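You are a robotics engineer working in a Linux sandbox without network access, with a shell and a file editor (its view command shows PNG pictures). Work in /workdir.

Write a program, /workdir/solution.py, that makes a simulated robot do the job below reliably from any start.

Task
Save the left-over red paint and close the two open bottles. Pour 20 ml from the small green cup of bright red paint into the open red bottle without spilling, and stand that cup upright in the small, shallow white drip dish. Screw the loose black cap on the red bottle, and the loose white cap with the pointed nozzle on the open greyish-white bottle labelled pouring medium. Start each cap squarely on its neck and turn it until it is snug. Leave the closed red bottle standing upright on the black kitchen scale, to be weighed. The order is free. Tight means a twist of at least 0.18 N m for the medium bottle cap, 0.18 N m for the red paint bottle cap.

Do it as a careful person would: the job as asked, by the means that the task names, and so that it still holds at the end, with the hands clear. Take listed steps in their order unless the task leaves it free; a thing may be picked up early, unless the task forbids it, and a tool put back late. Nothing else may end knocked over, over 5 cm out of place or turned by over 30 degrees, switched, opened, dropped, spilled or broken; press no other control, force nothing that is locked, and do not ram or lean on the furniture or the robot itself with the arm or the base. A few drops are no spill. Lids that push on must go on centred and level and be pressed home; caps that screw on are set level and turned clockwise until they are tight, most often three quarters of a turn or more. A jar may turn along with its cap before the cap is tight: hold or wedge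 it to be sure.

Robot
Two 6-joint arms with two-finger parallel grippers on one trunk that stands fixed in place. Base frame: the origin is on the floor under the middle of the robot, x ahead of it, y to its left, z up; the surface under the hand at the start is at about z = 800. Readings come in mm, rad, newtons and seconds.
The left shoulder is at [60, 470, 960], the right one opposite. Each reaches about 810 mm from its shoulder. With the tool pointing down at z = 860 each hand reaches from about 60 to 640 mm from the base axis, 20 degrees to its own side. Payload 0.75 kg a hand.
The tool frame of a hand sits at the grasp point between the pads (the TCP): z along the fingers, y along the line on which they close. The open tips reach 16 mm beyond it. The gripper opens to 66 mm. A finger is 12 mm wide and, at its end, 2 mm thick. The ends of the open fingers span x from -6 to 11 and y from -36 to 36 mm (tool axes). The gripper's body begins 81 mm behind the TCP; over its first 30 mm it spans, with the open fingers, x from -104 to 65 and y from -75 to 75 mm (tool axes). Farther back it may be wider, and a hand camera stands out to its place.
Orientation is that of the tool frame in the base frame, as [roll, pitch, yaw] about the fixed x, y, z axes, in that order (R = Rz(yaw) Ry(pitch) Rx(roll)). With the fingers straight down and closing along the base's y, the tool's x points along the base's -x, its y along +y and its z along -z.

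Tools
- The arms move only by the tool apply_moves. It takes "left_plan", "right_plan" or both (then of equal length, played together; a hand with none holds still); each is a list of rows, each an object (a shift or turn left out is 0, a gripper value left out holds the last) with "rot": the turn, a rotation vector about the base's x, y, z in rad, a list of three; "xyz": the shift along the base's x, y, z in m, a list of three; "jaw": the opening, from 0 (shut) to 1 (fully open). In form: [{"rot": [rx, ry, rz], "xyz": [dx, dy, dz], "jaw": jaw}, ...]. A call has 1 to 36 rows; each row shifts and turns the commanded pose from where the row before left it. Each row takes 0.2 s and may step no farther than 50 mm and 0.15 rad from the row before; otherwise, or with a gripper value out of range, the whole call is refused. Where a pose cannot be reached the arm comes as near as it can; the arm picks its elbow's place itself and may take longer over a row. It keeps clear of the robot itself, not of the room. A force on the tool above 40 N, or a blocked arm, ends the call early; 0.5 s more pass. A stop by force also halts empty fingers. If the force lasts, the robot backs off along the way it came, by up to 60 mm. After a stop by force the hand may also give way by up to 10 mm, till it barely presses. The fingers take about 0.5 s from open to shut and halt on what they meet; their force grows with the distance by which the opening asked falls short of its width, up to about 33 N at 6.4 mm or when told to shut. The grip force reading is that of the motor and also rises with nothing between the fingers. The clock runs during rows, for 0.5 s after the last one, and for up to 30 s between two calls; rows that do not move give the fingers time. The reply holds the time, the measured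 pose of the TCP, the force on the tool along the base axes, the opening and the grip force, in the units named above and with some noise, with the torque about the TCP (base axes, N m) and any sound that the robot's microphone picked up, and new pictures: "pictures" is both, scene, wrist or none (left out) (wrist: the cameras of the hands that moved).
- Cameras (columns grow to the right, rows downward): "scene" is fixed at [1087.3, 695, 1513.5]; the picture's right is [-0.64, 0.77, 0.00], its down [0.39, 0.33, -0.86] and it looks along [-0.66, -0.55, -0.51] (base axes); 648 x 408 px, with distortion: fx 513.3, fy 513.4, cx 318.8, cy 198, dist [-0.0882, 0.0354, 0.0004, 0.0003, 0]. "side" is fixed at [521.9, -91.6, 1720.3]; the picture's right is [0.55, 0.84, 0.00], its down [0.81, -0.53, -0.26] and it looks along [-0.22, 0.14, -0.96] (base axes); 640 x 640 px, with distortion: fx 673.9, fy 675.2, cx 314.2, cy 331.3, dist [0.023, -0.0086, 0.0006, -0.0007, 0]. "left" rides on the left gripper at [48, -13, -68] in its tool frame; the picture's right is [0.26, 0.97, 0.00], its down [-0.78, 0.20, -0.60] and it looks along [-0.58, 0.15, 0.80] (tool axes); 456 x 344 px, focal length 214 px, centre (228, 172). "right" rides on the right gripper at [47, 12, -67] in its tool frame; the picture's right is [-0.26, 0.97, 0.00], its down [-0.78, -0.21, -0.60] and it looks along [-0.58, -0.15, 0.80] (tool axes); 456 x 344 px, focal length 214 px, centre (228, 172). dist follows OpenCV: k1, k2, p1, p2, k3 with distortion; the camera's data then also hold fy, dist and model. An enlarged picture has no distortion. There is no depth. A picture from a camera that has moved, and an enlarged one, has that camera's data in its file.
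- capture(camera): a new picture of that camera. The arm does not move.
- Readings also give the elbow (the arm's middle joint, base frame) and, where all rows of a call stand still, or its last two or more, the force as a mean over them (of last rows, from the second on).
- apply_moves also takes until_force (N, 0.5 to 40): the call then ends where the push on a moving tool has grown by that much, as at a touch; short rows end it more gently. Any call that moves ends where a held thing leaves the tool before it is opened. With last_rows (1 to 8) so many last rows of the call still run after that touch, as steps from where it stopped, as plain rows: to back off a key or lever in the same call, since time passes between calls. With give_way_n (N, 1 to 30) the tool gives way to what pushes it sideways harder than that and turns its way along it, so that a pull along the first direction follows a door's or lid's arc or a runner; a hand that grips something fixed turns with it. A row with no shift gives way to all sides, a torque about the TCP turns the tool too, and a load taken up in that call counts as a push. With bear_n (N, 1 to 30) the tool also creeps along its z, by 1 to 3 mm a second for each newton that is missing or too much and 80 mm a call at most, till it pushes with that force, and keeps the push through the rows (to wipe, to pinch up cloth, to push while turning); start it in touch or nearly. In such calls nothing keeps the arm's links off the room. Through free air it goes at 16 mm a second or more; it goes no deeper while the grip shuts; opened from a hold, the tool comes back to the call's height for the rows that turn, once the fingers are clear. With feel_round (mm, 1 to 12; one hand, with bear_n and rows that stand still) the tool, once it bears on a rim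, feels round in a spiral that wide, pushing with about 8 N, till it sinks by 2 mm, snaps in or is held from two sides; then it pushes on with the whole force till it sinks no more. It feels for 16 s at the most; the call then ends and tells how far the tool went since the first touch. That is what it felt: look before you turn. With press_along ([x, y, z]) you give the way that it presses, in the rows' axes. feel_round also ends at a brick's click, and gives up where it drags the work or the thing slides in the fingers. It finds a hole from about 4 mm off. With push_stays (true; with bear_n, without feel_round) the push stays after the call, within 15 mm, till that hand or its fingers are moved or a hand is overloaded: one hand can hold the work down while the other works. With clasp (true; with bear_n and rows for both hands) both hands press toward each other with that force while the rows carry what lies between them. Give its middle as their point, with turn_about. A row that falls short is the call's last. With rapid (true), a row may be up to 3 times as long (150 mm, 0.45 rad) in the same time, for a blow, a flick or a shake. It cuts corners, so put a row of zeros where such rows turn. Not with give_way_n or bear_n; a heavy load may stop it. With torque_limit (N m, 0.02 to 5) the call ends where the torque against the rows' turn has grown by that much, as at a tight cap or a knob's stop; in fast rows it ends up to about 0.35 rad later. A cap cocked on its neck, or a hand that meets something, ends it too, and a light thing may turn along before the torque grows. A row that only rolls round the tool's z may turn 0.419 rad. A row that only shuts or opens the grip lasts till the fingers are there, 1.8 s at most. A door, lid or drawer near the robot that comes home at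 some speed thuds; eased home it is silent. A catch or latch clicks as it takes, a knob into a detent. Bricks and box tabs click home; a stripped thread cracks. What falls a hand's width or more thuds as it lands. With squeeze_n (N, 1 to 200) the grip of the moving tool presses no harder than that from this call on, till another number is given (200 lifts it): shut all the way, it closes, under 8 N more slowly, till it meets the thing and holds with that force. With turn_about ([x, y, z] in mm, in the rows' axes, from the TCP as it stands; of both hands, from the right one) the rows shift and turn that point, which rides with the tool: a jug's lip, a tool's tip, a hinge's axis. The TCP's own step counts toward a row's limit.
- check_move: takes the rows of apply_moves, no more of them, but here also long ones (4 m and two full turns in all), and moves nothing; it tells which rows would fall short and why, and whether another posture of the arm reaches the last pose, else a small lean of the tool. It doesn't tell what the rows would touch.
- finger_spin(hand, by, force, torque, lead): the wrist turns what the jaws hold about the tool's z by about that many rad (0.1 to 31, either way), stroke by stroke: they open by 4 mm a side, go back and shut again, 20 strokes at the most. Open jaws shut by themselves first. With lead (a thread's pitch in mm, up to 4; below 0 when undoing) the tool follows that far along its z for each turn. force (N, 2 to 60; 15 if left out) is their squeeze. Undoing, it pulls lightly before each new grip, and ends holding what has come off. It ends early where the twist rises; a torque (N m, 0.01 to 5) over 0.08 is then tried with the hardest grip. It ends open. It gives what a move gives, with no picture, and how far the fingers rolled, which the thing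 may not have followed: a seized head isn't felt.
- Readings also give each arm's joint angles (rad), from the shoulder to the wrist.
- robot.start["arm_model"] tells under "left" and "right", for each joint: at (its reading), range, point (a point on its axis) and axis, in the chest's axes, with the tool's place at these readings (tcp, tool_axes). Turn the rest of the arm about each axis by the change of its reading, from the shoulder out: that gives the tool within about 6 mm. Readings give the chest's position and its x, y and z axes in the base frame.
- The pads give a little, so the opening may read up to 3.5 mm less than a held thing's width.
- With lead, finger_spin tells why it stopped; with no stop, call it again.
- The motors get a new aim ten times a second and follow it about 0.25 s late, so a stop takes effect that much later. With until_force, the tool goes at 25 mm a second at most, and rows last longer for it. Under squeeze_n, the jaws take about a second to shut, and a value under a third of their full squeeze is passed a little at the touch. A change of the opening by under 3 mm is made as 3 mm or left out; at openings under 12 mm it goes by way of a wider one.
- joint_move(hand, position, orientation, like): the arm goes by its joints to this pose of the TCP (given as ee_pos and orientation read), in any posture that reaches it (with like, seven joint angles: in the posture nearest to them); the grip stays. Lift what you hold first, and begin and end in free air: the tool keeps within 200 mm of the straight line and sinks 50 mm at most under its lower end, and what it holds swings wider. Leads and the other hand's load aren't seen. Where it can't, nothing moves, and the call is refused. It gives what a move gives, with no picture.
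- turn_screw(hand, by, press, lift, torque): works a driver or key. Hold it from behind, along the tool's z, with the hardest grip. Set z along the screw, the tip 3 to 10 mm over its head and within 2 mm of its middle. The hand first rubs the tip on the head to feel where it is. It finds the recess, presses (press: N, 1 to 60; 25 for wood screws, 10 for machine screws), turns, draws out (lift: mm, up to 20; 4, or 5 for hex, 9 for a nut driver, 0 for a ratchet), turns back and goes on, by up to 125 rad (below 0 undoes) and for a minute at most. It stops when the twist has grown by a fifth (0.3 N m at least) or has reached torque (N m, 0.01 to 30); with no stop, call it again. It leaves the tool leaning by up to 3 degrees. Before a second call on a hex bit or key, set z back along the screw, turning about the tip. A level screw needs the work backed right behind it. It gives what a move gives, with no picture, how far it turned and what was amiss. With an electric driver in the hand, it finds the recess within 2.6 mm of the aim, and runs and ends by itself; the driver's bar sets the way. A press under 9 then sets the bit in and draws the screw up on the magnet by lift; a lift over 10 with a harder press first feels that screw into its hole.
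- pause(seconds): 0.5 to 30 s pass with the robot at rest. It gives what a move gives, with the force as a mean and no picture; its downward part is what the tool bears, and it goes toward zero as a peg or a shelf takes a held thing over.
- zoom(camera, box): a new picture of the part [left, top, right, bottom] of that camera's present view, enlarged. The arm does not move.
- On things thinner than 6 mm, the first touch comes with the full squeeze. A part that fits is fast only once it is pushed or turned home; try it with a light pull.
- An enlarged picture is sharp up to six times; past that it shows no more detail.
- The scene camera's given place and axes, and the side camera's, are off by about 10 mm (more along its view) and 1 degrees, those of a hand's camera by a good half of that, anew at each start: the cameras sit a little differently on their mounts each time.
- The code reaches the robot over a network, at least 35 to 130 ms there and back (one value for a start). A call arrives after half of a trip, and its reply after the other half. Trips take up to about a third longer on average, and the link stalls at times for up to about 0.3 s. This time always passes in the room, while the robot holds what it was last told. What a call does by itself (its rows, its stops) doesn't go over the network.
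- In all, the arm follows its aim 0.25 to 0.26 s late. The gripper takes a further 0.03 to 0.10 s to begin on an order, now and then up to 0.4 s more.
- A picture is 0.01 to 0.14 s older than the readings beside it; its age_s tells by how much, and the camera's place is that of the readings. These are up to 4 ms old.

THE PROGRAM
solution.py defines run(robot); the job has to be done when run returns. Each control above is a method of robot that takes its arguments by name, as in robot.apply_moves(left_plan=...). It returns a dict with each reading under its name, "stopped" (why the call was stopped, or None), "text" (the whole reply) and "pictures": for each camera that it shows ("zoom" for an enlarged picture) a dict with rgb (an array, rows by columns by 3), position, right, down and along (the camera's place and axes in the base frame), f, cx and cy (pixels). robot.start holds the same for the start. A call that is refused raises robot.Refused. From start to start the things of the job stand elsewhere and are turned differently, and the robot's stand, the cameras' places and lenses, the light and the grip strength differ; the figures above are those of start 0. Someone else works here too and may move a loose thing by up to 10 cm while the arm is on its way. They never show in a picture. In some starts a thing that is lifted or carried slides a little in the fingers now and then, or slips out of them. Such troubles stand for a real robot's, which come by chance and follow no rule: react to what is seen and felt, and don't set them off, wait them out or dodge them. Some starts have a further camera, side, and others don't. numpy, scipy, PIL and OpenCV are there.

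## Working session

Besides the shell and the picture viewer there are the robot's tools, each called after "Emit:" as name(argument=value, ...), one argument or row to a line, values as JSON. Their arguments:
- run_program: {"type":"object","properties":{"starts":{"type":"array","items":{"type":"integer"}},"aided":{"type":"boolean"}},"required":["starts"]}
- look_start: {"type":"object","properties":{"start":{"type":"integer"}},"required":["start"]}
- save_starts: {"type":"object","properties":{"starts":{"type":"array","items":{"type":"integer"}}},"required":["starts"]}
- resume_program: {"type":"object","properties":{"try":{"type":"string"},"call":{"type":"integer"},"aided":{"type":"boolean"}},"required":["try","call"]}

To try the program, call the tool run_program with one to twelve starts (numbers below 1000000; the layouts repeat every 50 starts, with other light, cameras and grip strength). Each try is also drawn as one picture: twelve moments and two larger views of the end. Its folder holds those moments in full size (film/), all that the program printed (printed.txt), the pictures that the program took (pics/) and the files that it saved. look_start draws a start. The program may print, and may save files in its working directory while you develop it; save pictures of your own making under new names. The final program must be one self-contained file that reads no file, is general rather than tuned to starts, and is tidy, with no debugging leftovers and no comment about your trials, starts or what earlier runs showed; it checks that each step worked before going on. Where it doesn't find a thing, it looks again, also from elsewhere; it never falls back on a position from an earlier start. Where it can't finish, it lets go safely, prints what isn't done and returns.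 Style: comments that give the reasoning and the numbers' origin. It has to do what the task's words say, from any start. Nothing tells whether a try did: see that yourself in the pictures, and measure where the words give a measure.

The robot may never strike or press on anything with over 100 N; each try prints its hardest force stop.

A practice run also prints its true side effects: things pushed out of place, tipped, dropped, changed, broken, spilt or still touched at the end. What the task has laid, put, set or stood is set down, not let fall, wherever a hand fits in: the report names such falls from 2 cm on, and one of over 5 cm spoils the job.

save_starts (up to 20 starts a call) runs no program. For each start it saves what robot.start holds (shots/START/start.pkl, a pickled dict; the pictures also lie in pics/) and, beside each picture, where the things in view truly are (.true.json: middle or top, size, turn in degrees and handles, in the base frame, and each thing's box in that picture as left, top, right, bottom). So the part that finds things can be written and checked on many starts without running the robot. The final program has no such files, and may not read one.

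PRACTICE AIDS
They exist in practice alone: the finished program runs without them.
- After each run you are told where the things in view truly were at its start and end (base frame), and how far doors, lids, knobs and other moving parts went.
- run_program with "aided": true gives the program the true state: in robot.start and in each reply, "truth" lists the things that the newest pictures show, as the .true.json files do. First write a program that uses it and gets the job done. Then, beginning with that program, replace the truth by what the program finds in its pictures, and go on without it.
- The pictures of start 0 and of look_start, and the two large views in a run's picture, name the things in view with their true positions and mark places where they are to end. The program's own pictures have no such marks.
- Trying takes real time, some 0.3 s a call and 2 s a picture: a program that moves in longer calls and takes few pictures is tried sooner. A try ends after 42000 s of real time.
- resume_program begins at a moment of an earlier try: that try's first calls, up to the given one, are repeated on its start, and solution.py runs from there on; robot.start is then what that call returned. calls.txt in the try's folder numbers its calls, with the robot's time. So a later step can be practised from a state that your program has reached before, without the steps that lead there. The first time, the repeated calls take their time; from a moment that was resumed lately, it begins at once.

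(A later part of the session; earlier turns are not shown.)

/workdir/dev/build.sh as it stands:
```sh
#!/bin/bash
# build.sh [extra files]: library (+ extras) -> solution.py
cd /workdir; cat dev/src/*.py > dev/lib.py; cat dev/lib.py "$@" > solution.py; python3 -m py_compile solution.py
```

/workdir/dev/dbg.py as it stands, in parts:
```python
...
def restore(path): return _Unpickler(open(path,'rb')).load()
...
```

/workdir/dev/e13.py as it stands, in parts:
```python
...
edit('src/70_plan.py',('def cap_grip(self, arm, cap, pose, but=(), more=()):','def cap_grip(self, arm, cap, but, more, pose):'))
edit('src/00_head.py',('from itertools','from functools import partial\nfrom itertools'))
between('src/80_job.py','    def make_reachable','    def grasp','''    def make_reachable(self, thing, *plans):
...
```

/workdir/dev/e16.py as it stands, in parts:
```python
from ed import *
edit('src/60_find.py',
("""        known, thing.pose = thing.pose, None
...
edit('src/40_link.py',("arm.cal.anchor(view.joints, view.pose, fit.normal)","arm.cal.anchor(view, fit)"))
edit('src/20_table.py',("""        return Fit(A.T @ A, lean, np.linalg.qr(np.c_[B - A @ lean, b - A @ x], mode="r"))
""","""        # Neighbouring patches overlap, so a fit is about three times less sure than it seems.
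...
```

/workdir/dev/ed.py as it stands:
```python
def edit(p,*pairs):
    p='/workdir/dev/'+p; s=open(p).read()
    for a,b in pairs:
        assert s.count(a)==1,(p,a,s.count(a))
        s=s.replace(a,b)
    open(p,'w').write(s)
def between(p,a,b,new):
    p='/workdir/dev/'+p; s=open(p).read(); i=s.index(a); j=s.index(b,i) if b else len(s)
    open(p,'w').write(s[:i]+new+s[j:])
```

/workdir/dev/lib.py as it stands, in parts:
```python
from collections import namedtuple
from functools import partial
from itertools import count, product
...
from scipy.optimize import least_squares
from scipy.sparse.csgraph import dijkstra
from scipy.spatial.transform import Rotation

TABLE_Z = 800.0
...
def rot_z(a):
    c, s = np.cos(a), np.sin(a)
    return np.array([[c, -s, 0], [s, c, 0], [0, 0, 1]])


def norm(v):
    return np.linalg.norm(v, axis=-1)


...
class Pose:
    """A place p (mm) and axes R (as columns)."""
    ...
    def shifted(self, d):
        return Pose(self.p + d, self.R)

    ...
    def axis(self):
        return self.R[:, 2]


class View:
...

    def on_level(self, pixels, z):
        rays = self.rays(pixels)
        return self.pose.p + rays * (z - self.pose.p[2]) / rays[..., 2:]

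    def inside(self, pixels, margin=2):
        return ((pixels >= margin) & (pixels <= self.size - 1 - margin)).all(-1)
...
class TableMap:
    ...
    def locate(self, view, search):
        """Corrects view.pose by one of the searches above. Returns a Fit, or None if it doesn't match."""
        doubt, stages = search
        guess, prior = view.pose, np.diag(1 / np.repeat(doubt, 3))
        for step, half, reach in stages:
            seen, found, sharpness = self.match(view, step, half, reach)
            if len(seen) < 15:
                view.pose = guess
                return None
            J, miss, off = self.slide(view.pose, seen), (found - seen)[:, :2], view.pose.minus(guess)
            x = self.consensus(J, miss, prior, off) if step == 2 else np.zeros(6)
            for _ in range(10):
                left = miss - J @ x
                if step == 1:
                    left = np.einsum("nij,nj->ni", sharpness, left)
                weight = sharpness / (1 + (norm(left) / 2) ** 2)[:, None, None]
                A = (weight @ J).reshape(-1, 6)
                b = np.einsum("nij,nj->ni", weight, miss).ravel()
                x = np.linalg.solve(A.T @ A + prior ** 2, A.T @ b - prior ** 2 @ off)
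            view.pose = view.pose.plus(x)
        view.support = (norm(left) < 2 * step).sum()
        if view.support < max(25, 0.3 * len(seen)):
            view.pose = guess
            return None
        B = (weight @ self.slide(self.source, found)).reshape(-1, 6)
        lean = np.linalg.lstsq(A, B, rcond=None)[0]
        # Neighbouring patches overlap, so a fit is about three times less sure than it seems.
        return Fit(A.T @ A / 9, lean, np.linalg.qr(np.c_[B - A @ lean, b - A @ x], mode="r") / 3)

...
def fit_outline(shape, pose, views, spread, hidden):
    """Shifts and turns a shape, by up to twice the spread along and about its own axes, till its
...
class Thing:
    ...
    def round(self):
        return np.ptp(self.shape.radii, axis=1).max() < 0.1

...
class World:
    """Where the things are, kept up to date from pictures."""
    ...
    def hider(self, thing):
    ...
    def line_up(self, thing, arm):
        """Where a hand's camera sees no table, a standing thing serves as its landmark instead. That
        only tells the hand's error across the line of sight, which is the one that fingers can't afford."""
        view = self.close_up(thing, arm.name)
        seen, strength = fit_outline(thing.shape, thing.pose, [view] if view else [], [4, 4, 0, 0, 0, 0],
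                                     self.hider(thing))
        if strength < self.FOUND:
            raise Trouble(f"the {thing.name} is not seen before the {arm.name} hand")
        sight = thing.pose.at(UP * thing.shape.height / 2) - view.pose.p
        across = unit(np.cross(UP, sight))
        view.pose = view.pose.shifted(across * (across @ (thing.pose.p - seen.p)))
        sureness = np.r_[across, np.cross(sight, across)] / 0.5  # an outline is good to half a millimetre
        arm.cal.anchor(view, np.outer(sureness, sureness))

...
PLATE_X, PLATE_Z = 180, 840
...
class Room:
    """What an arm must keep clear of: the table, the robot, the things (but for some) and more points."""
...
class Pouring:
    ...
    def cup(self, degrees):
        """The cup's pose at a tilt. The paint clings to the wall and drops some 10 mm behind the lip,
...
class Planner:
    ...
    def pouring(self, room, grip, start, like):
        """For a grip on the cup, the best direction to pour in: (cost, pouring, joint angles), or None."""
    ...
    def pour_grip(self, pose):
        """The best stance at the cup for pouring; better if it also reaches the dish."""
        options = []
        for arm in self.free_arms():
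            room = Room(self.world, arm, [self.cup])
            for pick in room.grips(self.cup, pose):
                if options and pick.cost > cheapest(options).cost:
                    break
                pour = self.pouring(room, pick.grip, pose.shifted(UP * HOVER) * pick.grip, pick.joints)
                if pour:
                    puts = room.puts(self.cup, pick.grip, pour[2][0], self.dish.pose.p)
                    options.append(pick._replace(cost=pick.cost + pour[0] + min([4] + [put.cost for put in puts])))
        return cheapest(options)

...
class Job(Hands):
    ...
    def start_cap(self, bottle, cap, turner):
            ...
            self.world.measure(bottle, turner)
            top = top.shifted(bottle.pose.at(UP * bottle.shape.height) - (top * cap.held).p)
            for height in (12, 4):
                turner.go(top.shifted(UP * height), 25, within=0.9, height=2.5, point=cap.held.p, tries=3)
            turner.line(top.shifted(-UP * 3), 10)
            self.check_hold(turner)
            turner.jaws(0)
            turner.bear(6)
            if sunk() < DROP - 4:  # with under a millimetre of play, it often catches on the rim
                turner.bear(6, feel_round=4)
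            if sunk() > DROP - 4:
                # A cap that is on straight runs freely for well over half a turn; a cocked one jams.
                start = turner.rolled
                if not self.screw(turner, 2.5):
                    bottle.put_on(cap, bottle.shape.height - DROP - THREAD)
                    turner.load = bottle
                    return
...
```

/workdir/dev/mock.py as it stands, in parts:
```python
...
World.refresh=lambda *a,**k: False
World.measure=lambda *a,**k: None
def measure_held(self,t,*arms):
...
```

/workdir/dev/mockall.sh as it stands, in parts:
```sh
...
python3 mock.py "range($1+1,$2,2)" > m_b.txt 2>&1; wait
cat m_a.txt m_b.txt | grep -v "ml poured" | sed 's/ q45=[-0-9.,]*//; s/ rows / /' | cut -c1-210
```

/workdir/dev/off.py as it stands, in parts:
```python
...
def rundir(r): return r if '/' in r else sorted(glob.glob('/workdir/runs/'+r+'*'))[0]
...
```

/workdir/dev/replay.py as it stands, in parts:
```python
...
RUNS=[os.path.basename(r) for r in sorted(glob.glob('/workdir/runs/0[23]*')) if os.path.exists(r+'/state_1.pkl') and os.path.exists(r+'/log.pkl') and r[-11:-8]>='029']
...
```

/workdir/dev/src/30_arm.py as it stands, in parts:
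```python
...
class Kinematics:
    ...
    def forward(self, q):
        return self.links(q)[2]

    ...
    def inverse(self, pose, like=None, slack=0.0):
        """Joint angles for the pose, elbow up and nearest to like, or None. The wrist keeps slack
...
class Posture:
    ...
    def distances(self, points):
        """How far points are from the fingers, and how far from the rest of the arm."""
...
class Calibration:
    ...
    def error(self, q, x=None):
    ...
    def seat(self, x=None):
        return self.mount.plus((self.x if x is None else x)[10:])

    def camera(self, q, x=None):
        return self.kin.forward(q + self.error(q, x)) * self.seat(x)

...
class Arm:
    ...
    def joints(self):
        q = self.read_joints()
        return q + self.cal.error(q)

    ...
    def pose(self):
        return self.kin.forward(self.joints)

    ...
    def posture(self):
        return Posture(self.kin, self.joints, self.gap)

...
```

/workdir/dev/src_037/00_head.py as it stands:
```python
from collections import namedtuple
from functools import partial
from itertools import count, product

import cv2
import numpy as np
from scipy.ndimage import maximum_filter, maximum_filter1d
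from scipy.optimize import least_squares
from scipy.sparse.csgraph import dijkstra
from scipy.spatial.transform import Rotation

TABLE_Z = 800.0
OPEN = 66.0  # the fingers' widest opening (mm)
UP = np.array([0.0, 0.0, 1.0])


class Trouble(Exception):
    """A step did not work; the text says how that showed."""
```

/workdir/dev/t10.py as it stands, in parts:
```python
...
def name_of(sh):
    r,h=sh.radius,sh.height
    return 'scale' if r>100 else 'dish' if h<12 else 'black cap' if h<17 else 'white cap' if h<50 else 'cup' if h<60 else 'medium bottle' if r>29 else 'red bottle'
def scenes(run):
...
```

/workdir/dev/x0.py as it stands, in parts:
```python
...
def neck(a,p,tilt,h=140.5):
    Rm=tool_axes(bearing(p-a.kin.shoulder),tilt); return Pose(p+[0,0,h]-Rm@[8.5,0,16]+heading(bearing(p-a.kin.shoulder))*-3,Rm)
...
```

```bash
cd /workdir/dev; cat > t31.py <<'E'
from t10 import *
from replay import RUNS
for run in RUNS[int(sys.argv[1])::2]:
    job,k,calls=restore(rundir(run)+'/state_1.pkl')
    for W,g in scenes(run):
        if not g[0].tag.startswith('measure:') or g[0].name not in('left','right') or g[0].joints[4]>-0.6 or 'bottle' not in g[0].tag: continue
        t=W.things[name_of(g[0].fits[0][0])]; p=t.pose; hid=W.hider(t); arm=job.arms[g[0].name]; v=g[0]
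        tool=v.pose*arm.cal.seat().inverse()
        if tool.axis[2]<-.3: continue
        t.pose=p=fit_outline(t.shape,p,g[1:],[3,3,0,0,0,0],hid)[0]
        arm.cal.local=np.zeros(6); v.pose=arm.cal.camera(v.joints)
        t0=arm.kin.forward(v.joints+arm.cal.error(v.joints))
        h0,s0=fit_outline(t.shape,p,[v],[4,4,0,0,0,0],hid)
        W.close_up=lambda *a:v
        try: W.line_up(t,arm)
        except Trouble as e: print(run,e); continue
        v.pose=arm.cal.camera(v.joints); t1=arm.kin.forward(v.joints+arm.cal.error(v.joints))
        h1,s1=fit_outline(t.shape,p,[v],[4,4,0,0,0,0],hid)
        nul=[fit_outline(t.shape,p.shifted(tool.R[:,1]*d),[v],[4,4,0,0,0,0],hid)[1] for d in (-25,25,45)]
        print(run,v.call,t.name[:3],v.name[0],((h0.p-p.p)@tool.R)[1:].round(1),'%.2f'%s0,'->',((h1.p-p.p)@tool.R)[1:].round(1),'tool moved',((t1.p-t0.p)@tool.R).round(1),'null',np.round(nul,2),flush=True)
E
export OMP_NUM_THREADS=1 OPENBLAS_NUM_THREADS=1; (python3 t31.py 0 > /tmp/a.txt 2>&1 & python3 t31.py 1 > /tmp/b.txt 2>&1; wait); cat /tmp/a.txt /tmp/b.txt
```

```text
029_start60 299 red l [3.4 7.5] 0.50 -> [0.8 7.4] tool moved [-0.1 -2.1  0.1] null [0.25 0.29 0.27]
029_start60 397 med l [2.7 2.8] 0.41 -> [-0.1  7.9] tool moved [-0.1 -2.1  0. ] null [0.26 0.19 0.15]
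029_start63 307 red l [-2.7  7.2] 0.49 -> [2.5 8.1] tool moved [ 0.1  2.6 -0.1] null [0.34 0.33 0.33]
029_start63 387 red l [-2.6  7.1] 0.51 -> [0.3 7.1] tool moved [ 0.1  2.5 -0.1] null [0.35 0.35 0.31]
029_start63 547 med l [-1.4  2.2] 0.44 -> [0.1 2.1] tool moved [ 0.   1.3 -0. ] null [0.21 0.23 0.27]
029_start65 230 red l [1.4 1.8] 0.53 -> [0.3 1.9] tool moved [-0. -1.  0.] null [0.38 0.28 0.35]
029_start65 381 med l [0.6 0.5] 0.46 -> [0.1 0.4] tool moved [-0.  -0.4  0. ] null [0.2  0.24 0.2 ]
029_start65 464 med l [0.5 0.4] 0.46 -> [0.1 0.3] tool moved [-0.  -0.4  0. ] null [0.25 0.26 0.18]
033_start67 245 red l [0.2 4.9] 0.55 -> [0.6 4.8] tool moved [ 0.   0.3 -0. ] null [0.28 0.32 0.31]
033_start67 416 med l [-0.7 -0. ] 0.43 -> [-0.1  0.6] tool moved [ 0.   0.6 -0. ] null [0.28 0.21 0.19]
033_start69 243 red l [1.5 8.9] 0.53 -> [-1.8  0.6] tool moved [-0.  -0.7  0. ] null [0.24 0.3  0.33]
033_start69 402 med l [-1.  -0.1] 0.42 -> [ 0.  -0.5] tool moved [ 0.   0.8 -0. ] null [0.29 0.22 0.21]
033_start69 475 med l [-1.5  0.3] 0.46 -> [-0.1 -0.5] tool moved [ 0.   1.3 -0. ] null [0.31 0.19 0.22]
033_start69 571 med l [-0.6 -5. ] 0.42 -> [-0.5 -5.2] tool moved [ 0.   0.2 -0. ] null [0.35 0.22 0.16]
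033_start71 266 red l [ 0.3 -1.2] 0.50 -> [1.3 3.7] tool moved [-0.  -0.3  0. ] null [0.36 0.29 0.36]
033_start71 418 med l [-0.9  4.8] 0.45 -> [0.5 4.9] tool moved [ 0.   1.2 -0. ] null [0.31 0.2  0.17]
033_start73 304 red l [-5.5  4. ] 0.52 -> [0.2 4.3] tool moved [ 0.2  4.8 -0.2] null [0.39 0.39 0.31]
036_start74 248 red l [1.6 0.2] 0.60 -> [0.1 0.2] tool moved [-0.1 -1.3  0. ] null [0.35 0.29 0.34]
036_start74 413 med l [2.9 1.3] 0.49 -> [0.3 1.5] tool moved [-0.1 -2.4  0. ] null [0.32 0.2  0.19]
036_start76 261 red l [-0.1  1.5] 0.59 -> [0.1 1.5] tool moved [ 0.   0.2 -0. ] null [0.28 0.3  0.24]
036_start76 425 med l [-0.2  0.6] 0.43 -> [0.  0.6] tool moved [ 0.   0.2 -0. ] null [0.28 0.18 0.17]
037_start78 234 red l [-0.7 -2.4] 0.53 -> [-0.2 -2.3] tool moved [ 0.   0.5 -0. ] null [0.36 0.32 0.34]
037_start80 223 red l [4.  6.2] 0.55 -> [0.6 6.4] tool moved [-0.1 -2.9  0. ] null [0.3  0.31 0.27]
037_start80 391 med l [ 2.1 -1.1] 0.44 -> [-0.1 -1.1] tool moved [-0.  -1.9  0. ] null [0.28 0.19 0.2 ]
029_start61 283 red l [1.3 1.3] 0.58 -> [0.3 1.6] tool moved [-0.  -0.9  0. ] null [0.4  0.31 0.32]
029_start61 472 med l [1.9 1.5] 0.43 -> [0.2 1.3] tool moved [-0.  -1.5  0. ] null [0.3  0.27 0.16]
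029_start64 234 red l [4.1 2.7] 0.47 -> [0.2 3. ] tool moved [-0.1 -3.1  0.1] null [0.26 0.32 0.21]
033_start66 257 red l [-3.8  3.1] 0.49 -> [0.3 2.8] tool moved [ 0.3  3.4 -0.2] null [0.31 0.34 0.24]
033_start66 444 med l [-3.3  1.6] 0.44 -> [-0.   1.5] tool moved [ 0.2  3.  -0.1] null [0.27 0.19 0.17]
033_start68 235 red l [ 3.  -0.2] 0.52 -> [0. 0.] tool moved [-0.1 -2.4  0. ] null [0.28 0.34 0.29]
033_start68 373 med l [ 3.2 -1.5] 0.40 -> [ 0.1 -0.9] tool moved [-0.1 -2.9  0. ] null [0.31 0.25 0.2 ]
033_start70 240 red l [-0.5  0.6] 0.55 -> [-0.   0.4] tool moved [-0.   0.4  0. ] null [0.27 0.27 0.32]
033_start70 323 red l [-0.3  1.5] 0.57 -> [-0.   1.3] tool moved [-0.   0.2  0. ] null [0.4  0.31 0.34]
033_start70 418 red l [-1.1  1.8] 0.59 -> [-0.4  1.9] tool moved [-0.1  0.6  0. ] null [0.39 0.36 0.32]
033_start72 352 red l [ 1.9 -0.9] 0.55 -> [ 0.  -0.4] tool moved [-0.1 -1.6  0.1] null [0.27 0.29 0.34]
033_start72 512 med l [ 2.2 -1.1] 0.52 -> [-0.1 -1.4] tool moved [-0.1 -2.   0. ] null [0.35 0.21 0.24]
036_start66 343 red l [-0.6  4.3] 0.50 -> [0.5 3.3] tool moved [-0.2  1.1 -0.2] null [0.34 0.3  0.33]
036_start66 506 med l [-3.2  1.5] 0.48 -> [0.2 1.8] tool moved [ 0.2  2.9 -0.1] null [0.3  0.19 0.17]
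036_start66 618 med l [-3.4  1.6] 0.44 -> [0.1 1.2] tool moved [ 0.2  3.1 -0.1] null [0.3  0.2  0.19]
036_start72 238 red l [2.3 0. ] 0.55 -> [0.1 0. ] tool moved [-0.1 -1.9  0. ] null [0.3  0.28 0.39]
036_start72 411 med l [ 2.5 -0.8] 0.49 -> [-0.  -0.9] tool moved [-0.1 -2.3  0. ] null [0.34 0.2  0.23]
036_start75 341 red l [-3.8  1.8] 0.55 -> [-0.1  2.1] tool moved [ 0.1  3.2 -0.1] null [0.29 0.29 0.28]
036_start75 496 med l [-4.1 -0.5] 0.43 -> [-0.1  0.5] tool moved [ 0.1  3.4 -0.1] null [0.17 0.22 0.16]
037_start77 219 red l [7.6 1.1] 0.50 -> [0.5 1.9] tool moved [-0.3 -6.1  0.1] null [0.37 0.26 0.29]
037_start77 340 red l [7.4 2.6] 0.49 -> [0.6 3.4] tool moved [-0.2 -5.9  0.1] null [0.3  0.34 0.26]
037_start77 488 red l [7.5 2.5] 0.44 -> [0.5 2.3] tool moved [-0.3 -6.1  0.1] null [0.42 0.29 0.28]
037_start77 610 red l [ 4.1 -5.7] 0.46 -> [1.8 0.8] tool moved [-0.1 -3.9  0. ] null [0.39 0.27 0.22]
037_start77 725 red l [5.9 0.3] 0.44 -> [ 0.2 -0.6] tool moved [-0.2 -4.9  0.1] null [0.42 0.26 0.27]
037_start79 484 red l [3.  0.2] 0.54 -> [ 0.1 -0. ] tool moved [-0.1 -2.4  0.1] null [0.38 0.38 0.32]
037_start79 561 red l [ 2.9 -0.1] 0.53 -> [-0.1 -0.8] tool moved [-0.1 -2.4  0.1] null [0.39 0.36 0.32]
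037_start79 717 med l [ 1.6 -1.3] 0.40 -> [-0.1 -1.6] tool moved [-0.1 -1.4  0. ] null [0.2  0.24 0.18]
```

```bash
cd /workdir/dev; python3 - <<'E'
from ed import *
edit('src/60_find.py',('        if strength < self.FOUND:\n','        if strength < 0.25:  # it is 0.4 to 0.6 for a bottle that is there\n'))
E
cat src/*.py > lib.py; export OMP_NUM_THREADS=1 OPENBLAS_NUM_THREADS=1; mkdir -p /tmp/rep; (timeout 560 python3 t25.py 0 "[1,0]" > /tmp/a.txt 2>&1 & timeout 560 python3 t25.py 1 "[1,0]" > /tmp/b.txt 2>&1; wait); cat /tmp/a.txt /tmp/b.txt
```

```text
029_start60 1 score 0.573 [1.3 1.3] [1142, 1071]
029_start60 0 score 0.576 [2.1] [1086, 1145]
029_start63 1 score 0.575 [0.6 1.1] [1191, 1205]
029_start63 0 score 0.574 [1.] [1036, 1052]
029_start65 1 score 0.572 [1.8 2.2] [1156, 1281]
029_start65 0 score 0.577 [1.1] [1167, 1192]
033_start67 1 score 0.583 [1.6 3.3] [1114, 1106]
033_start67 0 score 0.587 [3.2] [1132, 1179]
033_start69 1 score 0.585 [0.3 0.3] [1229, 1176]
033_start69 0 score 0.589 [0.1] [955, 859]
033_start71 1 score 0.556 [2.  1.4] [1032, 984]
033_start71 0 score 0.571 [1.8] [846, 905]
033_start73 1 score 0.586 [0.3 0.8] [1139, 1071]
033_start73 0 score 0.590 [1.7] [1087, 1127]
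036_start75 1 score 0.569 [0.7 2.1] [1082, 1209]
036_start75 0 score 0.564 [3.] [971, 1187]
037_start77 0 score 0.563 [1.6] [1055, 1023]
029_start61 1 score 0.581 [0.2 2.2] [1136, 1228]
029_start61 0 score 0.586 [2.6] [1050, 1171]
029_start64 1 score 0.543 [1.  1.8] [1069, 1151]
029_start64 0 score 0.543 [1.6] [899, 1034]
033_start66 1 score 0.555 [3.  1.8] [1066, 1141]
033_start66 0 score 0.566 [1.2] [796, 918]
033_start68 1 score 0.589 [0.2 1.2] [1198, 1203]
033_start68 0 score 0.590 [0.3] [1089, 1147]
033_start70 1 score 0.583 [1.6 1.2] [1135, 1346]
033_start70 0 score 0.587 [1.3] [1055, 1264]
033_start72 1 score 0.482 [0.4 0.5] [1530, 1182]
033_start72 0 score 0.484 [0.4] [1445, 1158]
036_start74 1 score 0.577 [0.4 1.4] [1194, 1169]
036_start74 0 score 0.577 [0.7] [927, 1025]
036_start76 1 score 0.573 [0.4 2.8] [1105, 1088]
036_start76 0 score 0.580 [2.5] [1006, 1080]
037_start78 0 score 0.565 [2.] [830, 949]
```

```bash
cd /workdir/dev; python3 -m pyflakes lib.py 2>&1 | head; python3 -m pycodestyle --version 2>&1 | head -1; awk 'length>120{print FILENAME": "FNR": "length": "$0}' src/*.py; cat mock_extra.py; python3 - <<'E'
import ast,collections,re
s=open('/workdir/dev/lib.py').read(); t=ast.parse(s)
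names=collections.Counter(re.findall(r'[A-Za-z_]\w*',s))
for n in ast.walk(t):
    if isinstance(n,(ast.FunctionDef,ast.ClassDef)) and names[n.name]<2: print('unused',n.name)
    if isinstance(n,(ast.Import,ast.ImportFrom)):
        for a in n.names:
            if names[(a.asname or a.name)]<2: print('unused import',a.name)
    if isinstance(n,ast.Name) and isinstance(n.ctx,ast.Store) and names[n.id]<2: print('unused var',n.id)
    if isinstance(n,ast.Attribute) and isinstance(n.ctx,ast.Store) and names[n.attr]<2: print('unused attr',n.attr)
for f in ast.walk(t):
    if isinstance(f,ast.FunctionDef):
        loads={n.id for n in ast.walk(f) if isinstance(n,ast.Name) and isinstance(n.ctx,ast.Load)}
        st={n.id for n in ast.walk(f) if isinstance(n,ast.Name) and isinstance(n.ctx,ast.Store)}|{a.arg for a in f.args.args}
        u=st-loads-{'_','self'}
        if u: print(f.name,u)
E
```

```text
python3.13: No module named pyflakes
python3.13: No module named pycodestyle
src/30_arm.py: 292: 121:         return np.array([0, -9.4e-5 * norm((wrist - self.kin.shoulder)[:2]), -5e-5 * norm((wrist - elbow)[:2]), 0, 0, 0])
src/55_things.py: 22: 121:     x, y = np.r_[np.full(30, x[0]), x, np.linspace(x[-1], 0, 30)], np.r_[np.linspace(0, y[0], 30), y, np.full(30, y[-1])]
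src/70_plan.py: 69: 121:         least = min(np.min(posture.distances(self.cloud)), z.min() - TABLE_Z, np.maximum(x - PLATE_X, z - PLATE_Z).min())
src/70_plan.py: 152: 121:             corners = [start, up, *[Pose(middle.p, rot_z(np.pi * round_about) @ middle.R)] * bool(detour or round_about),
src/80_job.py: 79: 122:                 raise Trouble(f"the fingers closed to {arm.gap:.0f} mm on the {thing.name}, which is {width:.0f} mm wide")
src/80_job.py: 285: 121:             best = self.planner.pouring(Room(self.world, arm, [self.cup]), self.cup.held.inverse(), arm.pose, arm.joints)
def bear(self,n,angle=0,**k):
    if not angle:
        if self.load.carrier is self:
            b=[a.load for a in ST['job'].arms.values() if a is not self][0]
            self.follow([self.kin.inverse(self.pose.shifted(UP*(b.pose.p[2]+b.shape.height-9.4-self.load.pose.p[2])),self.joints)]); ST['tw']=0
        return None
    stop=ST['tw']+angle>4.8; angle=min(angle,max(0.04,4.8-ST['tw']))
    self.follow([self.joints+self.roll(angle)]); ST['tw']+=angle
    return 'torque grew' if stop else None
Arm.bear=bear
unused import dijkstra
unused __mul__
unused on_level
```

```bash
cd /workdir/dev; python3 - <<'E'
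from ed import *
edit('src/00_head.py',('from scipy.sparse.csgraph import dijkstra\n',''),
('from collections import namedtuple\n','''"""Pours 20 ml of red paint back into its bottle, stands the cup in the drip dish, screws the caps on
both bottles and leaves the red one on the scale.

The arms are soft and their readings are degrees off, while a cap has under a millimetre of play on its
neck. So the paint marks on the table serve as a map that gives every camera its true pose, and both
arms are calibrated against that. Things are found by fitting their outlines to the pictures, and are
measured again before each grip and in the fingers. The red bottle stands on the scale while the paint
is poured, and the display tells the amount. For each cap one hand holds the bottle and the other turns.

Lengths are in mm, angles in rad and forces in N, in the base frame unless stated otherwise.
"""
from collections import namedtuple
'''))
edit('src/10_geom.py',('''    def on_level(self, pixels, z):
        rays = self.rays(pixels)
        return self.pose.p + rays * (z - self.pose.p[2]) / rays[..., 2:]

''',''))
edit('src/20_table.py',('''        view.support = (norm(left) < 2 * step).sum()
        if view.support < max''','''        if (norm(left) < 2 * step).sum() < max'''))
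edit('src/30_arm.py',('''        return np.array([0, -9.4e-5 * norm((wrist - self.kin.shoulder)[:2]), -5e-5 * norm((wrist - elbow)[:2]), 0, 0, 0])
''','''        levers = norm((wrist - [self.kin.shoulder, elbow])[:, :2])
        return np.r_[0, levers * [-9.4e-5, -5e-5], 0, 0, 0]
'''))
edit('src/55_things.py',('''    x, y = np.r_[np.full(30, x[0]), x, np.linspace(x[-1], 0, 30)], np.r_[np.linspace(0, y[0], 30), y, np.full(30, y[-1])]
''','''    x = np.r_[np.full(30, x[0]), x, np.linspace(x[-1], 0, 30)]
    y = np.r_[np.linspace(0, y[0], 30), y, np.full(30, y[-1])]
'''))
edit('src/70_plan.py',('''        least = min(np.min(posture.distances(self.cloud)), z.min() - TABLE_Z, np.maximum(x - PLATE_X, z - PLATE_Z).min())
''','''        least = np.min(np.r_[z - TABLE_Z, np.maximum(x - PLATE_X, z - PLATE_Z), np.min(posture.distances(self.cloud))])
'''),
('''            corners = [start, up, *[Pose(middle.p, rot_z(np.pi * round_about) @ middle.R)] * bool(detour or round_about),
                       over, goal]
''','''            by_way = [Pose(middle.p, rot_z(np.pi * round_about) @ middle.R)] if detour or round_about else []
            corners = [start, up, *by_way, over, goal]
'''))
edit('src/80_job.py',('''f"the fingers closed to {arm.gap:.0f} mm on the {thing.name}, which is {width:.0f} mm wide"''','''f"the fingers closed to {arm.gap:.0f} mm on the {width:.0f} mm wide {thing.name}"'''),
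('''            best = self.planner.pouring(Room(self.world, arm, [self.cup]), self.cup.held.inverse(), arm.pose, arm.joints)
''','''            room = Room(self.world, arm, [self.cup])
            best = self.planner.pouring(room, self.cup.held.inverse(), arm.pose, arm.joints)
'''),
('it often catches on the rim','it can catch on the rim'))
edit('mock.py',('World.measure=lambda *a,**k: None','World.measure=World.line_up=lambda *a,**k: None'))
import glob,re
for p in sorted(glob.glob('src/*.py')):
    s=open(p).read().strip('\n')+'\n'
    if not p.endswith('80_job.py'): s+='\n\n'
    open(p,'w').write(s)
E
cat src/*.py > lib.py; python3 -m py_compile lib.py; grep -n -B3 -A2 '^# ------' lib.py | head -60; awk 'length>120' lib.py; timeout 570 ./mockall.sh 0 24
```

```text
28-    """A step did not work; the text says how that showed."""
29-
30-
31:# ---------------------------------------------------------------- geometry
32-
33-def turn(rotvec):
--
147-    return values.reshape((-1,) + image.shape[2:])[:len(flat)].reshape(pixels.shape[:-1] + image.shape[2:])
148-
149-
150:# ---------------------------------------------------------------- the table top as a map
151-
152-# How far a camera's pose may be off (mm, rad), and the stages of the search for it: the map's step,
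--
289-        return max(map(solved, np.random.default_rng(0).integers(len(J), size=(300, 3))), key=votes)
290-
291-
292:# ---------------------------------------------------------------- the arms
293-
294-def tool_axes(azimuth, tilt=0.0, roll=0.0):
--
668-        self.send([{"jaw": float(gap) / OPEN}] + [{"xyz": [0, 0, 0]}] * 3, squeeze_n=squeeze)
669-
670-
671:# ---------------------------------------------------------------- the robot and its cameras
672-
673-def survey_joints(arm):
--
806-        return self.table.source.plus(x[32:])
807-
808-
809:# ---------------------------------------------------------------- shapes and their outlines
810-
811-class Shape:
--
1022-    ]
1023-
1024-
1025:# ---------------------------------------------------------------- finding things
1026-
1027-def edge_field(view):
--
1282-        return self.differ(thing.pose, guess)
1283-
1284-
1285:# ---------------------------------------------------------------- the scale's display
1286-
1287-# Places on the scale, from the middle of its foot; the display (60 x 24 mm) is at the robot's end.
--
1325-    return int(best.argmax(1) @ [100, 10, 1])
1326-
1327-
1328:# ---------------------------------------------------------------- planning
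1329-
1330-# Things travel this high above what they stand on: more than the arm sags on its way, and so low
--
1686-        return by_cost(best)
1687-
1688-
1689:# ---------------------------------------------------------------- handling things
```

```bash
cd /workdir/dev; pgrep -af mock.py; cat m_a.txt m_b.txt | grep -v "ml poured" | sed 's/ q45=[-0-9.,]*//; s/ rows / /' | cut -c1-210
```

```text
0 | | L:red0.0 L:cup0.3 | | L:red0.0 L:red1.5 R:bla0.0 | L:red0.0 | R:med0.6 L:med1.5 R:whi0.0 | R:med0.6 | (4.0, 'stand the cup in the dish', 'left') 1189 34s
2 | | L:red0.3 L:cup0.3 | | L:red0.0 L:red1.5 R:bla0.0 | L:red0.0 | R:med0.0 L:med1.5 R:whi0.0 | R:med0.3 | (4.0, 'pour 20 ml into the red bottle', 'left') 1217 48s
4 | | L:red0.0 L:cup0.0 | | L:med0.9 L:red0.0 L:red1.5 R:bla0.0 | L:red0.0 | L:med0.3 L:med1.5 R:whi0.0 | R:med0.3 | (4.0, 'stand the cup in the dish', 'left') 1380 61s
6 | | L:red0.3 L:cup0.0 | | L:red0.0 L:red1.5 R:bla0.0 | L:red0.0 | R:med0.3 L:med1.5 R:whi0.0 | R:med0.3 | (4.0, 'pour 20 ml into the red bottle', 'left') 1230 36s
8 | | L:red0.6 L:cup0.0 | | L:red0.0 L:red1.5 R:bla0.0 | L:red0.0 | R:med0.0 L:med1.5 R:whi0.0 | R:med0.0 | (4.0, 'stand the cup in the dish', 'left') 1251 50s
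10 | | L:red0.3 L:cup0.6 | | R:bla0.6 L:red0.0 L:red1.5 R:bla0.0 | L:red0.0 | L:med1.5 R:whi0.0 | | (4.0, 'pour 20 ml into the red bottle', 'left') 1193 70s
12 | | L:red0.3 L:cup0.0 | | L:red0.0 L:red1.5 R:bla0.0 | L:red0.0 | R:med0.0 L:med1.5 R:whi0.0 | R:med0.3 | (4.0, 'stand the cup in the dish', 'left') 1202 41s
14 | | L:red0.6 L:cup0.0 | | L:red0.0 L:red1.5 R:bla0.0 | L:red0.0 | R:med0.0 L:med1.5 R:whi0.0 | R:med0.0 | (4.0, 'stand the cup in the dish', 'left') 1224 56s
16 | | L:red0.0 L:cup0.3 | | L:red0.0 L:red1.5 R:bla0.0 | L:red0.0 | R:med0.3 L:med1.5 R:whi0.0 | R:med0.3 | (4.0, 'pour 20 ml into the red bottle', 'left') 1235 55s
18 | | L:red0.6 L:cup0.6 | | L:red0.6 L:red1.5 R:bla0.0 | L:red0.6 | R:med0.0 L:med1.5 R:whi0.0 | | (5.0, 'pour 20 ml into the red bottle', 'left') 1106 31s
20 | | L:red0.3 L:cup0.3 | | L:red0.0 L:red1.5 R:bla0.0 | L:red0.0 | R:med0.3 L:med1.5 R:whi0.0 | R:med0.3 | (4.0, 'stand the cup in the dish', 'left') 1233 36s
22 | | L:red0.0 L:cup0.3 | | L:red0.0 L:red1.5 R:bla0.0 | L:red0.0 | R:med0.6 L:med1.5 R:whi0.0 | R:med0.6 | (4.4, 'pour 20 ml into the red bottle', 'left') 1198 39s
1 | | L:red0.3 R:cup0.3 L:cup0.6 | | L:red0.0 L:red1.5 R:bla0.0 | L:red0.0 | R:med0.3 L:med1.5 R:whi0.0 | R:med0.3 | (4.0, 'pour 20 ml into the red bottle', 'right') 1329 52s
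3 | | L:red0.3 L:cup0.0 | | L:red0.0 L:red1.5 R:bla0.0 | L:red0.0 | R:med0.3 L:med1.5 R:whi0.0 | R:med0.3 | (4.0, 'stand the cup in the dish', 'left') 1243 53s
5 | | L:red0.0 L:cup0.0 | L:cup0.6 | L:bla0.6 L:red0.0 L:red1.5 R:bla0.0 | L:red0.0 | L:med1.5 R:whi0.0 | | (4.0, 'stand the cup in the dish', 'left') 1292 60s
7 | | L:red0.6 L:cup0.6 | | L:red0.3 L:red1.5 R:bla0.0 | L:red0.3 | R:med0.3 L:med1.5 R:whi0.0 | | (4.0, 'pour 20 ml into the red bottle', 'left') 1137 36s
9 | | L:red0.6 L:cup0.6 | | L:red0.0 L:red1.5 R:bla0.0 | L:red0.0 | R:med0.6 L:med1.5 R:whi0.0 | R:med0.6 | (4.4, 'pour 20 ml into the red bottle', 'left') 1211 35s
11 | | L:red0.3 L:cup0.3 | | L:bla0.6 L:red0.0 L:red1.5 R:bla0.0 | L:red0.0 | R:med0.0 L:med1.5 R:whi0.0 | R:med0.0 | (4.0, 'pour 20 ml into the red bottle', 'left') 1341 75s
13 | | L:red0.6 L:cup0.0 | L:cup0.6 | L:red0.0 L:red1.5 R:bla0.0 | L:red0.0 | R:med0.0 L:med1.5 R:whi0.0 | R:med0.0 | (4.0, 'stand the cup in the dish', 'left') 1329 41s
15 | | L:red0.0 L:cup0.0 | | L:red0.0 L:red1.5 R:bla0.0 | L:red0.0 | R:med0.3 L:med1.5 R:whi0.0 | R:med0.3 | (4.0, 'stand the cup in the dish', 'left') 1262 43s
17 | | L:red0.6 L:cup0.3 | | L:red0.0 L:red1.5 R:bla0.0 | L:red0.0 | R:med0.0 L:med1.5 R:whi0.0 | R:med0.3 | (4.4, 'pour 20 ml into the red bottle', 'left') 1253 47s
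19 | | L:red0.6 L:cup0.3 | | L:red0.0 L:red1.5 R:bla0.0 | L:red0.0 | R:med0.0 L:med1.5 R:whi0.0 | R:med0.0 | (4.4, 'pour 20 ml into the red bottle', 'left') 1227 43s
21 | | L:red0.3 L:cup0.3 | | L:red0.0 L:red1.5 R:bla0.0 | L:red0.0 | R:med0.6 L:med1.5 R:whi0.0 | R:med0.6 | (4.0, 'pour 20 ml into the red bottle', 'left') 1219 38s
```

```bash
cd /workdir; dev/build.sh dev/dbg.py; wc -l solution.py
```

```text
2268 solution.py
```

Emit:
run_program(
  starts=[70,81,82,83,84,85],
  aided=true,
)

```text
start 70: the program ran to its end; ended at 940 s after 594 calls; force stops 0; side effects: none; picture: runs/038_start70/film.png
truly, at the start (base frame, mm): red paint cup middle [402.0, 170.0, 827.0], turned -63.0 degrees; red paint bottle middle [290.0, -37.0, 874.0], turned 86.0 degrees; shallow drip dish middle [584.0, 181.0, 806.0], turned 152.0 degrees; pouring medium bottle middle [479.0, -75.0, 880.0], turned -53.0 degrees; kitchen scale pan top [398.0, 350.0, 818.0], turned -90.0 degrees; medium bottle cap middle [370.0, -150.0, 823.0], turned -90.0 degrees; red paint bottle cap middle [360.0, -40.0, 808.0], turned -90.0 degrees; kitchen scale tare button middle [294.0, 295.0, 819.0], slid to -0.0 (shut 0.0, open 2.0); kitchen scale middle [380.0, 350.0, 809.0], turned -90.0 degrees
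truly, at the end (base frame, mm): red paint cup middle [583.0, 181.0, 831.0], turned -180.0 degrees; red paint bottle middle [399.0, 348.0, 892.0], turned 130.0 degrees; shallow drip dish middle [584.0, 181.0, 806.0], turned 151.0 degrees; pouring medium bottle middle [479.0, -75.0, 880.0], turned -56.0 degrees; kitchen scale pan top [398.0, 350.0, 818.0], turned -90.0 degrees; red paint bottle cap middle [399.0, 348.0, 962.0], turned -12.0 degrees; small empty cup middle [300.0, -560.0, 827.0], turned -90.0 degrees; kitchen scale middle [380.0, 350.0, 809.0], turned -90.0 degrees; kitchen scale tare button middle [294.0, 295.0, 819.0], slid to -0.0 (shut 0.0, open 2.0); yellow paint bottle cap middle [340.0, -830.0, 944.0], turned -89.0 degrees; turntable middle [400.0, 780.0, 866.0], turned to -0.0 degrees (shut 0.0, open 360.0); turquoise paint bottle cap middle [450.0, -830.0, 944.0], turned -68.0 degrees; air hose middle [591.0, -515.0, 804.0]; empty pouring cup middle [620.0, 570.0, 842.0], turned -90.0 degrees; yellow paint bottle middle [340.0, -830.0, 874.0], turned -89.0 degrees
truly, parts that move: kitchen scale tare button slides from 0 (shut) to 2 (open) mm: -0 at the start, -0 to -0 on the way, -0 at the end; turntable turns from 0 (shut) to 360 (open) degrees: -0 at the start, -0 to -0 on the way, -0 at the end; airbrush trigger slides from 0 (shut) to 4 (open) mm: -0 at the start, -0 to -0 on the way, -0 at the end
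20.3 ml poured
Trying to close the red bottle: the left arm fell short of its aim
Trying to close the medium bottle: the right arm was stopped in row 7 (right hand): the held thing left the tool; the commanded pose is now the measured one
time 938.4 calls 594 pics 239 cpu 181

start 81: the program ran to its end; ended at 836 s after 528 calls; force stops 0; side effects: none; picture: runs/038_start81/film.png
truly, at the start (base frame, mm): red paint cup middle [257.0, 29.0, 827.0], turned 83.0 degrees; red paint bottle middle [339.0, -56.0, 874.0], turned -12.0 degrees; shallow drip dish middle [522.0, 82.0, 806.0], turned -30.0 degrees; pouring medium bottle middle [446.0, -304.0, 880.0], turned 156.0 degrees; kitchen scale pan top [398.0, 250.0, 818.0], turned -90.0 degrees; medium bottle cap middle [370.0, -250.0, 823.0], turned -90.0 degrees; kitchen scale tare button middle [294.0, 195.0, 819.0], slid to -0.0 (shut 0.0, open 2.0); red paint bottle cap middle [360.0, -140.0, 808.0], turned -90.0 degrees; kitchen scale middle [380.0, 250.0, 809.0], turned -90.0 degrees
truly, at the end (base frame, mm): red paint cup middle [522.0, 83.0, 831.0], turned 82.0 degrees; red paint bottle middle [397.0, 249.0, 892.0], turned 8.0 degrees; shallow drip dish middle [523.0, 81.0, 806.0], turned -30.0 degrees; pouring medium bottle middle [447.0, -303.0, 880.0], turned 150.0 degrees; kitchen scale pan top [398.0, 250.0, 818.0], turned -90.0 degrees; medium bottle cap middle [447.0, -303.0, 972.0], turned 140.0 degrees; red paint bottle cap middle [397.0, 249.0, 962.0], turned -171.0 degrees; turntable middle [400.0, 680.0, 866.0], turned to -0.0 degrees (shut 0.0, open 360.0); small empty cup middle [300.0, -660.0, 827.0], turned -90.0 degrees; kitchen scale middle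 [380.0, 250.0, 809.0], turned -90.0 degrees; kitchen scale tare button middle [294.0, 195.0, 819.0], slid to -0.0 (shut 0.0, open 2.0); empty pouring cup middle [620.0, 470.0, 842.0], turned -90.0 degrees
truly, parts that move: kitchen scale tare button slides from 0 (shut) to 2 (open) mm: -0 at the start, -0 to -0 on the way, -0 at the end; turntable turns from 0 (shut) to 360 (open) degrees: -0 at the start, -0 to -0 on the way, -0 at the end; airbrush trigger slides from 0 (shut) to 4 (open) mm: -0 at the start, -0 to -0 on the way, -0 at the end
18.8 ml poured
time 834.8 calls 528 pics 209 cpu 172

start 82: the program ran to its end; ended at 831 s after 542 calls; force stops 0; side effects: none; picture: runs/038_start82/film.png
truly, at the start (base frame, mm): red paint cup middle [456.0, 81.0, 827.0], turned -151.0 degrees; red paint bottle middle [366.0, 13.0, 874.0], turned -22.0 degrees; shallow drip dish middle [606.0, 171.0, 806.0], turned -23.0 degrees; pouring medium bottle middle [537.0, -147.0, 880.0], turned -31.0 degrees; kitchen scale pan top [448.0, 250.0, 818.0], turned -90.0 degrees; kitchen scale tare button middle [344.0, 195.0, 819.0], slid to -0.0 (shut 0.0, open 2.0); red paint bottle cap middle [410.0, -140.0, 808.0], turned -90.0 degrees; medium bottle cap middle [420.0, -250.0, 823.0], turned -90.0 degrees; kitchen scale middle [430.0, 250.0, 809.0], turned -90.0 degrees
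truly, at the end (base frame, mm): red paint cup middle [606.0, 171.0, 831.0], turned 159.0 degrees; red paint bottle middle [450.0, 250.0, 892.0], turned -21.0 degrees; shallow drip dish middle [606.0, 171.0, 806.0], turned -23.0 degrees; pouring medium bottle middle [537.0, -148.0, 880.0], turned -38.0 degrees; kitchen scale pan top [448.0, 250.0, 818.0], turned -90.0 degrees; red paint bottle cap middle [450.0, 250.0, 962.0], turned -168.0 degrees; small empty cup middle [350.0, -660.0, 827.0], turned -90.0 degrees; turntable middle [450.0, 680.0, 866.0], turned to -0.0 degrees (shut 0.0, open 360.0); kitchen scale middle [430.0, 250.0, 809.0], turned -90.0 degrees; turntable base middle [450.0, 680.0, 826.0], turned -90.0 degrees; kitchen scale tare button middle [344.0, 195.0, 819.0], slid to -0.0 (shut 0.0, open 2.0); medium bottle cap middle [537.0, -148.0, 972.0], turned 157.0 degrees
truly, parts that move: kitchen scale tare button slides from 0 (shut) to 2 (open) mm: -0 at the start, -0 to -0 on the way, -0 at the end; turntable turns from 0 (shut) to 360 (open) degrees: -0 at the start, -0 to -0 on the way, -0 at the end; airbrush trigger slides from 0 (shut) to 4 (open) mm: -0 at the start, -0 to -0 on the way, -0 at the end
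19.5 ml poured
time 830.4 calls 542 pics 216 cpu 162

start 83: the program ran to its end; ended at 872 s after 536 calls; force stops 0; side effects: none; picture: runs/038_start83/film.png
truly, at the start (base frame, mm): red paint cup middle [388.0, -8.0, 827.0], turned -75.0 degrees; red paint bottle middle [274.0, -47.0, 874.0], turned -99.0 degrees; shallow drip dish middle [567.0, -8.0, 806.0], turned 174.0 degrees; pouring medium bottle middle [435.0, -160.0, 880.0], turned -159.0 degrees; kitchen scale pan top [398.0, 250.0, 818.0], turned -90.0 degrees; medium bottle cap middle [370.0, -250.0, 823.0], turned -90.0 degrees; red paint bottle cap middle [360.0, -140.0, 808.0], turned -90.0 degrees; turntable middle [400.0, 680.0, 866.0], turned to -0.0 degrees (shut 0.0, open 360.0); turntable base middle [400.0, 680.0, 826.0], turned -90.0 degrees; kitchen scale middle [380.0, 250.0, 809.0], turned -90.0 degrees; kitchen scale tare button middle [294.0, 195.0, 819.0], slid to -0.0 (shut 0.0, open 2.0)
truly, at the end (base frame, mm): red paint cup middle [569.0, -5.0, 831.0], turned 23.0 degrees; red paint bottle middle [398.0, 249.0, 892.0], turned -65.0 degrees; shallow drip dish middle [567.0, -7.0, 806.0], turned 174.0 degrees; pouring medium bottle middle [435.0, -163.0, 880.0], turned -163.0 degrees; kitchen scale pan top [398.0, 250.0, 818.0], turned -90.0 degrees; red paint bottle cap middle [398.0, 249.0, 962.0], turned -179.0 degrees; turntable middle [400.0, 680.0, 866.0], turned to -0.0 degrees (shut 0.0, open 360.0); small empty cup middle [300.0, -660.0, 827.0], turned -90.0 degrees; medium bottle cap middle [435.0, -163.0, 972.0], turned 179.0 degrees; turntable base middle [400.0, 680.0, 826.0], turned -90.0 degrees; kitchen scale middle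 [380.0, 250.0, 809.0], turned -90.0 degrees; kitchen scale tare button middle [294.0, 195.0, 819.0], slid to -0.0 (shut 0.0, open 2.0); empty pouring cup middle [620.0, 470.0, 842.0], turned -90.0 degrees
truly, parts that move: turntable turns from 0 (shut) to 360 (open) degrees: -0 at the start, -0 to -0 on the way, -0 at the end; kitchen scale tare button slides from 0 (shut) to 2 (open) mm: -0 at the start, -0 to -0 on the way, -0 at the end; airbrush trigger slides from 0 (shut) to 4 (open) mm: -0 at the start, -0 to -0 on the way, -0 at the end
19.5 ml poured
time 870.4 calls 536 pics 210 cpu 179

start 84: the program ran to its end; ended at 786 s after 506 calls; force stops 0; side effects: none; picture: runs/038_start84/film.png
truly, at the start (base frame, mm): red paint cup middle [281.0, 73.0, 827.0], turned -134.0 degrees; red paint bottle middle [331.0, -16.0, 874.0], turned 147.0 degrees; shallow drip dish middle [503.0, -26.0, 806.0], turned 47.0 degrees; pouring medium bottle middle [474.0, -128.0, 880.0], turned -106.0 degrees; kitchen scale pan top [398.0, 250.0, 818.0], turned -90.0 degrees; red paint bottle cap middle [360.0, -140.0, 808.0], turned -90.0 degrees; kitchen scale tare button middle [294.0, 195.0, 819.0], slid to -0.0 (shut 0.0, open 2.0); medium bottle cap middle [370.0, -250.0, 823.0], turned -90.0 degrees; kitchen scale middle [380.0, 250.0, 809.0], turned -90.0 degrees
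truly, at the end (base frame, mm): red paint cup middle [503.0, -25.0, 831.0], turned 123.0 degrees; red paint bottle middle [398.0, 249.0, 892.0], turned 165.0 degrees; shallow drip dish middle [503.0, -27.0, 806.0], turned 47.0 degrees; pouring medium bottle middle [475.0, -129.0, 880.0], turned -116.0 degrees; red paint bottle cap middle [398.0, 249.0, 962.0], turned -174.0 degrees; turntable middle [400.0, 680.0, 866.0], turned to -0.0 degrees (shut 0.0, open 360.0); small empty cup middle [300.0, -660.0, 827.0], turned -90.0 degrees; turntable base middle [400.0, 680.0, 826.0], turned -90.0 degrees; kitchen scale middle [380.0, 250.0, 809.0], turned -90.0 degrees; kitchen scale tare button middle [294.0, 195.0, 819.0], slid to -0.0 (shut 0.0, open 2.0); medium bottle cap middle [475.0, -129.0, 972.0], turned 156.0 degrees; empty pouring cup middle [620.0, 470.0, 842.0], turned -90.0 degrees
truly, parts that move: kitchen scale tare button slides from 0 (shut) to 2 (open) mm: -0 at the start, -0 to -0 on the way, -0 at the end; turntable turns from 0 (shut) to 360 (open) degrees: -0 at the start, -0 to -0 on the way, -0 at the end; airbrush trigger slides from 0 (shut) to 4 (open) mm: -0 at the start, -0 to -0 on the way, -0 at the end
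18.8 ml poured
time 784.7 calls 506 pics 209 cpu 153

start 85: the program ran to its end; ended at 782 s after 501 calls; force stops 0; side effects: none; picture: runs/038_start85/film.png
truly, at the start (base frame, mm): red paint cup middle [284.0, -64.0, 827.0], turned -179.0 degrees; red paint bottle middle [371.0, -90.0, 874.0], turned 127.0 degrees; shallow drip dish middle [467.0, -15.0, 806.0], turned -11.0 degrees; pouring medium bottle middle [455.0, -219.0, 880.0], turned 162.0 degrees; kitchen scale pan top [398.0, 200.0, 818.0], turned -90.0 degrees; turntable middle [400.0, 630.0, 866.0], turned to -0.0 degrees (shut 0.0, open 360.0); red paint bottle cap middle [360.0, -190.0, 808.0], turned -90.0 degrees; medium bottle cap middle [370.0, -300.0, 823.0], turned -90.0 degrees; kitchen scale middle [380.0, 200.0, 809.0], turned -90.0 degrees
truly, at the end (base frame, mm): red paint cup middle [466.0, -15.0, 831.0], turned 158.0 degrees; red paint bottle middle [399.0, 199.0, 892.0], turned 141.0 degrees; shallow drip dish middle [468.0, -16.0, 806.0], turned -11.0 degrees; pouring medium bottle middle [456.0, -218.0, 880.0], turned 156.0 degrees; kitchen scale pan top [398.0, 200.0, 818.0], turned -90.0 degrees; turntable middle [400.0, 630.0, 866.0], turned to -0.0 degrees (shut 0.0, open 360.0); red paint bottle cap middle [399.0, 199.0, 962.0], turned -77.0 degrees; medium bottle cap middle [456.0, -218.0, 972.0], turned 161.0 degrees; small empty cup middle [300.0, -710.0, 827.0], turned -90.0 degrees; kitchen scale middle [380.0, 200.0, 809.0], turned -90.0 degrees; empty pouring cup middle [620.0, 420.0, 842.0], turned -90.0 degrees; kitchen scale tare button middle [294.0, 145.0, 819.0], slid to -0.0 (shut 0.0, open 2.0)
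truly, parts that move: turntable turns from 0 (shut) to 360 (open) degrees: -0 at the start, -0 to -0 on the way, -0 at the end; kitchen scale tare button slides from 0 (shut) to 2 (open) mm: -0 at the start, -0 to -0 on the way, -0 at the end; airbrush trigger slides from 0 (shut) to 4 (open) mm: -0 at the start, -0 to -0 on the way, -0 at the end
18.8 ml poured
time 780.6 calls 501 pics 209 cpu 147
```

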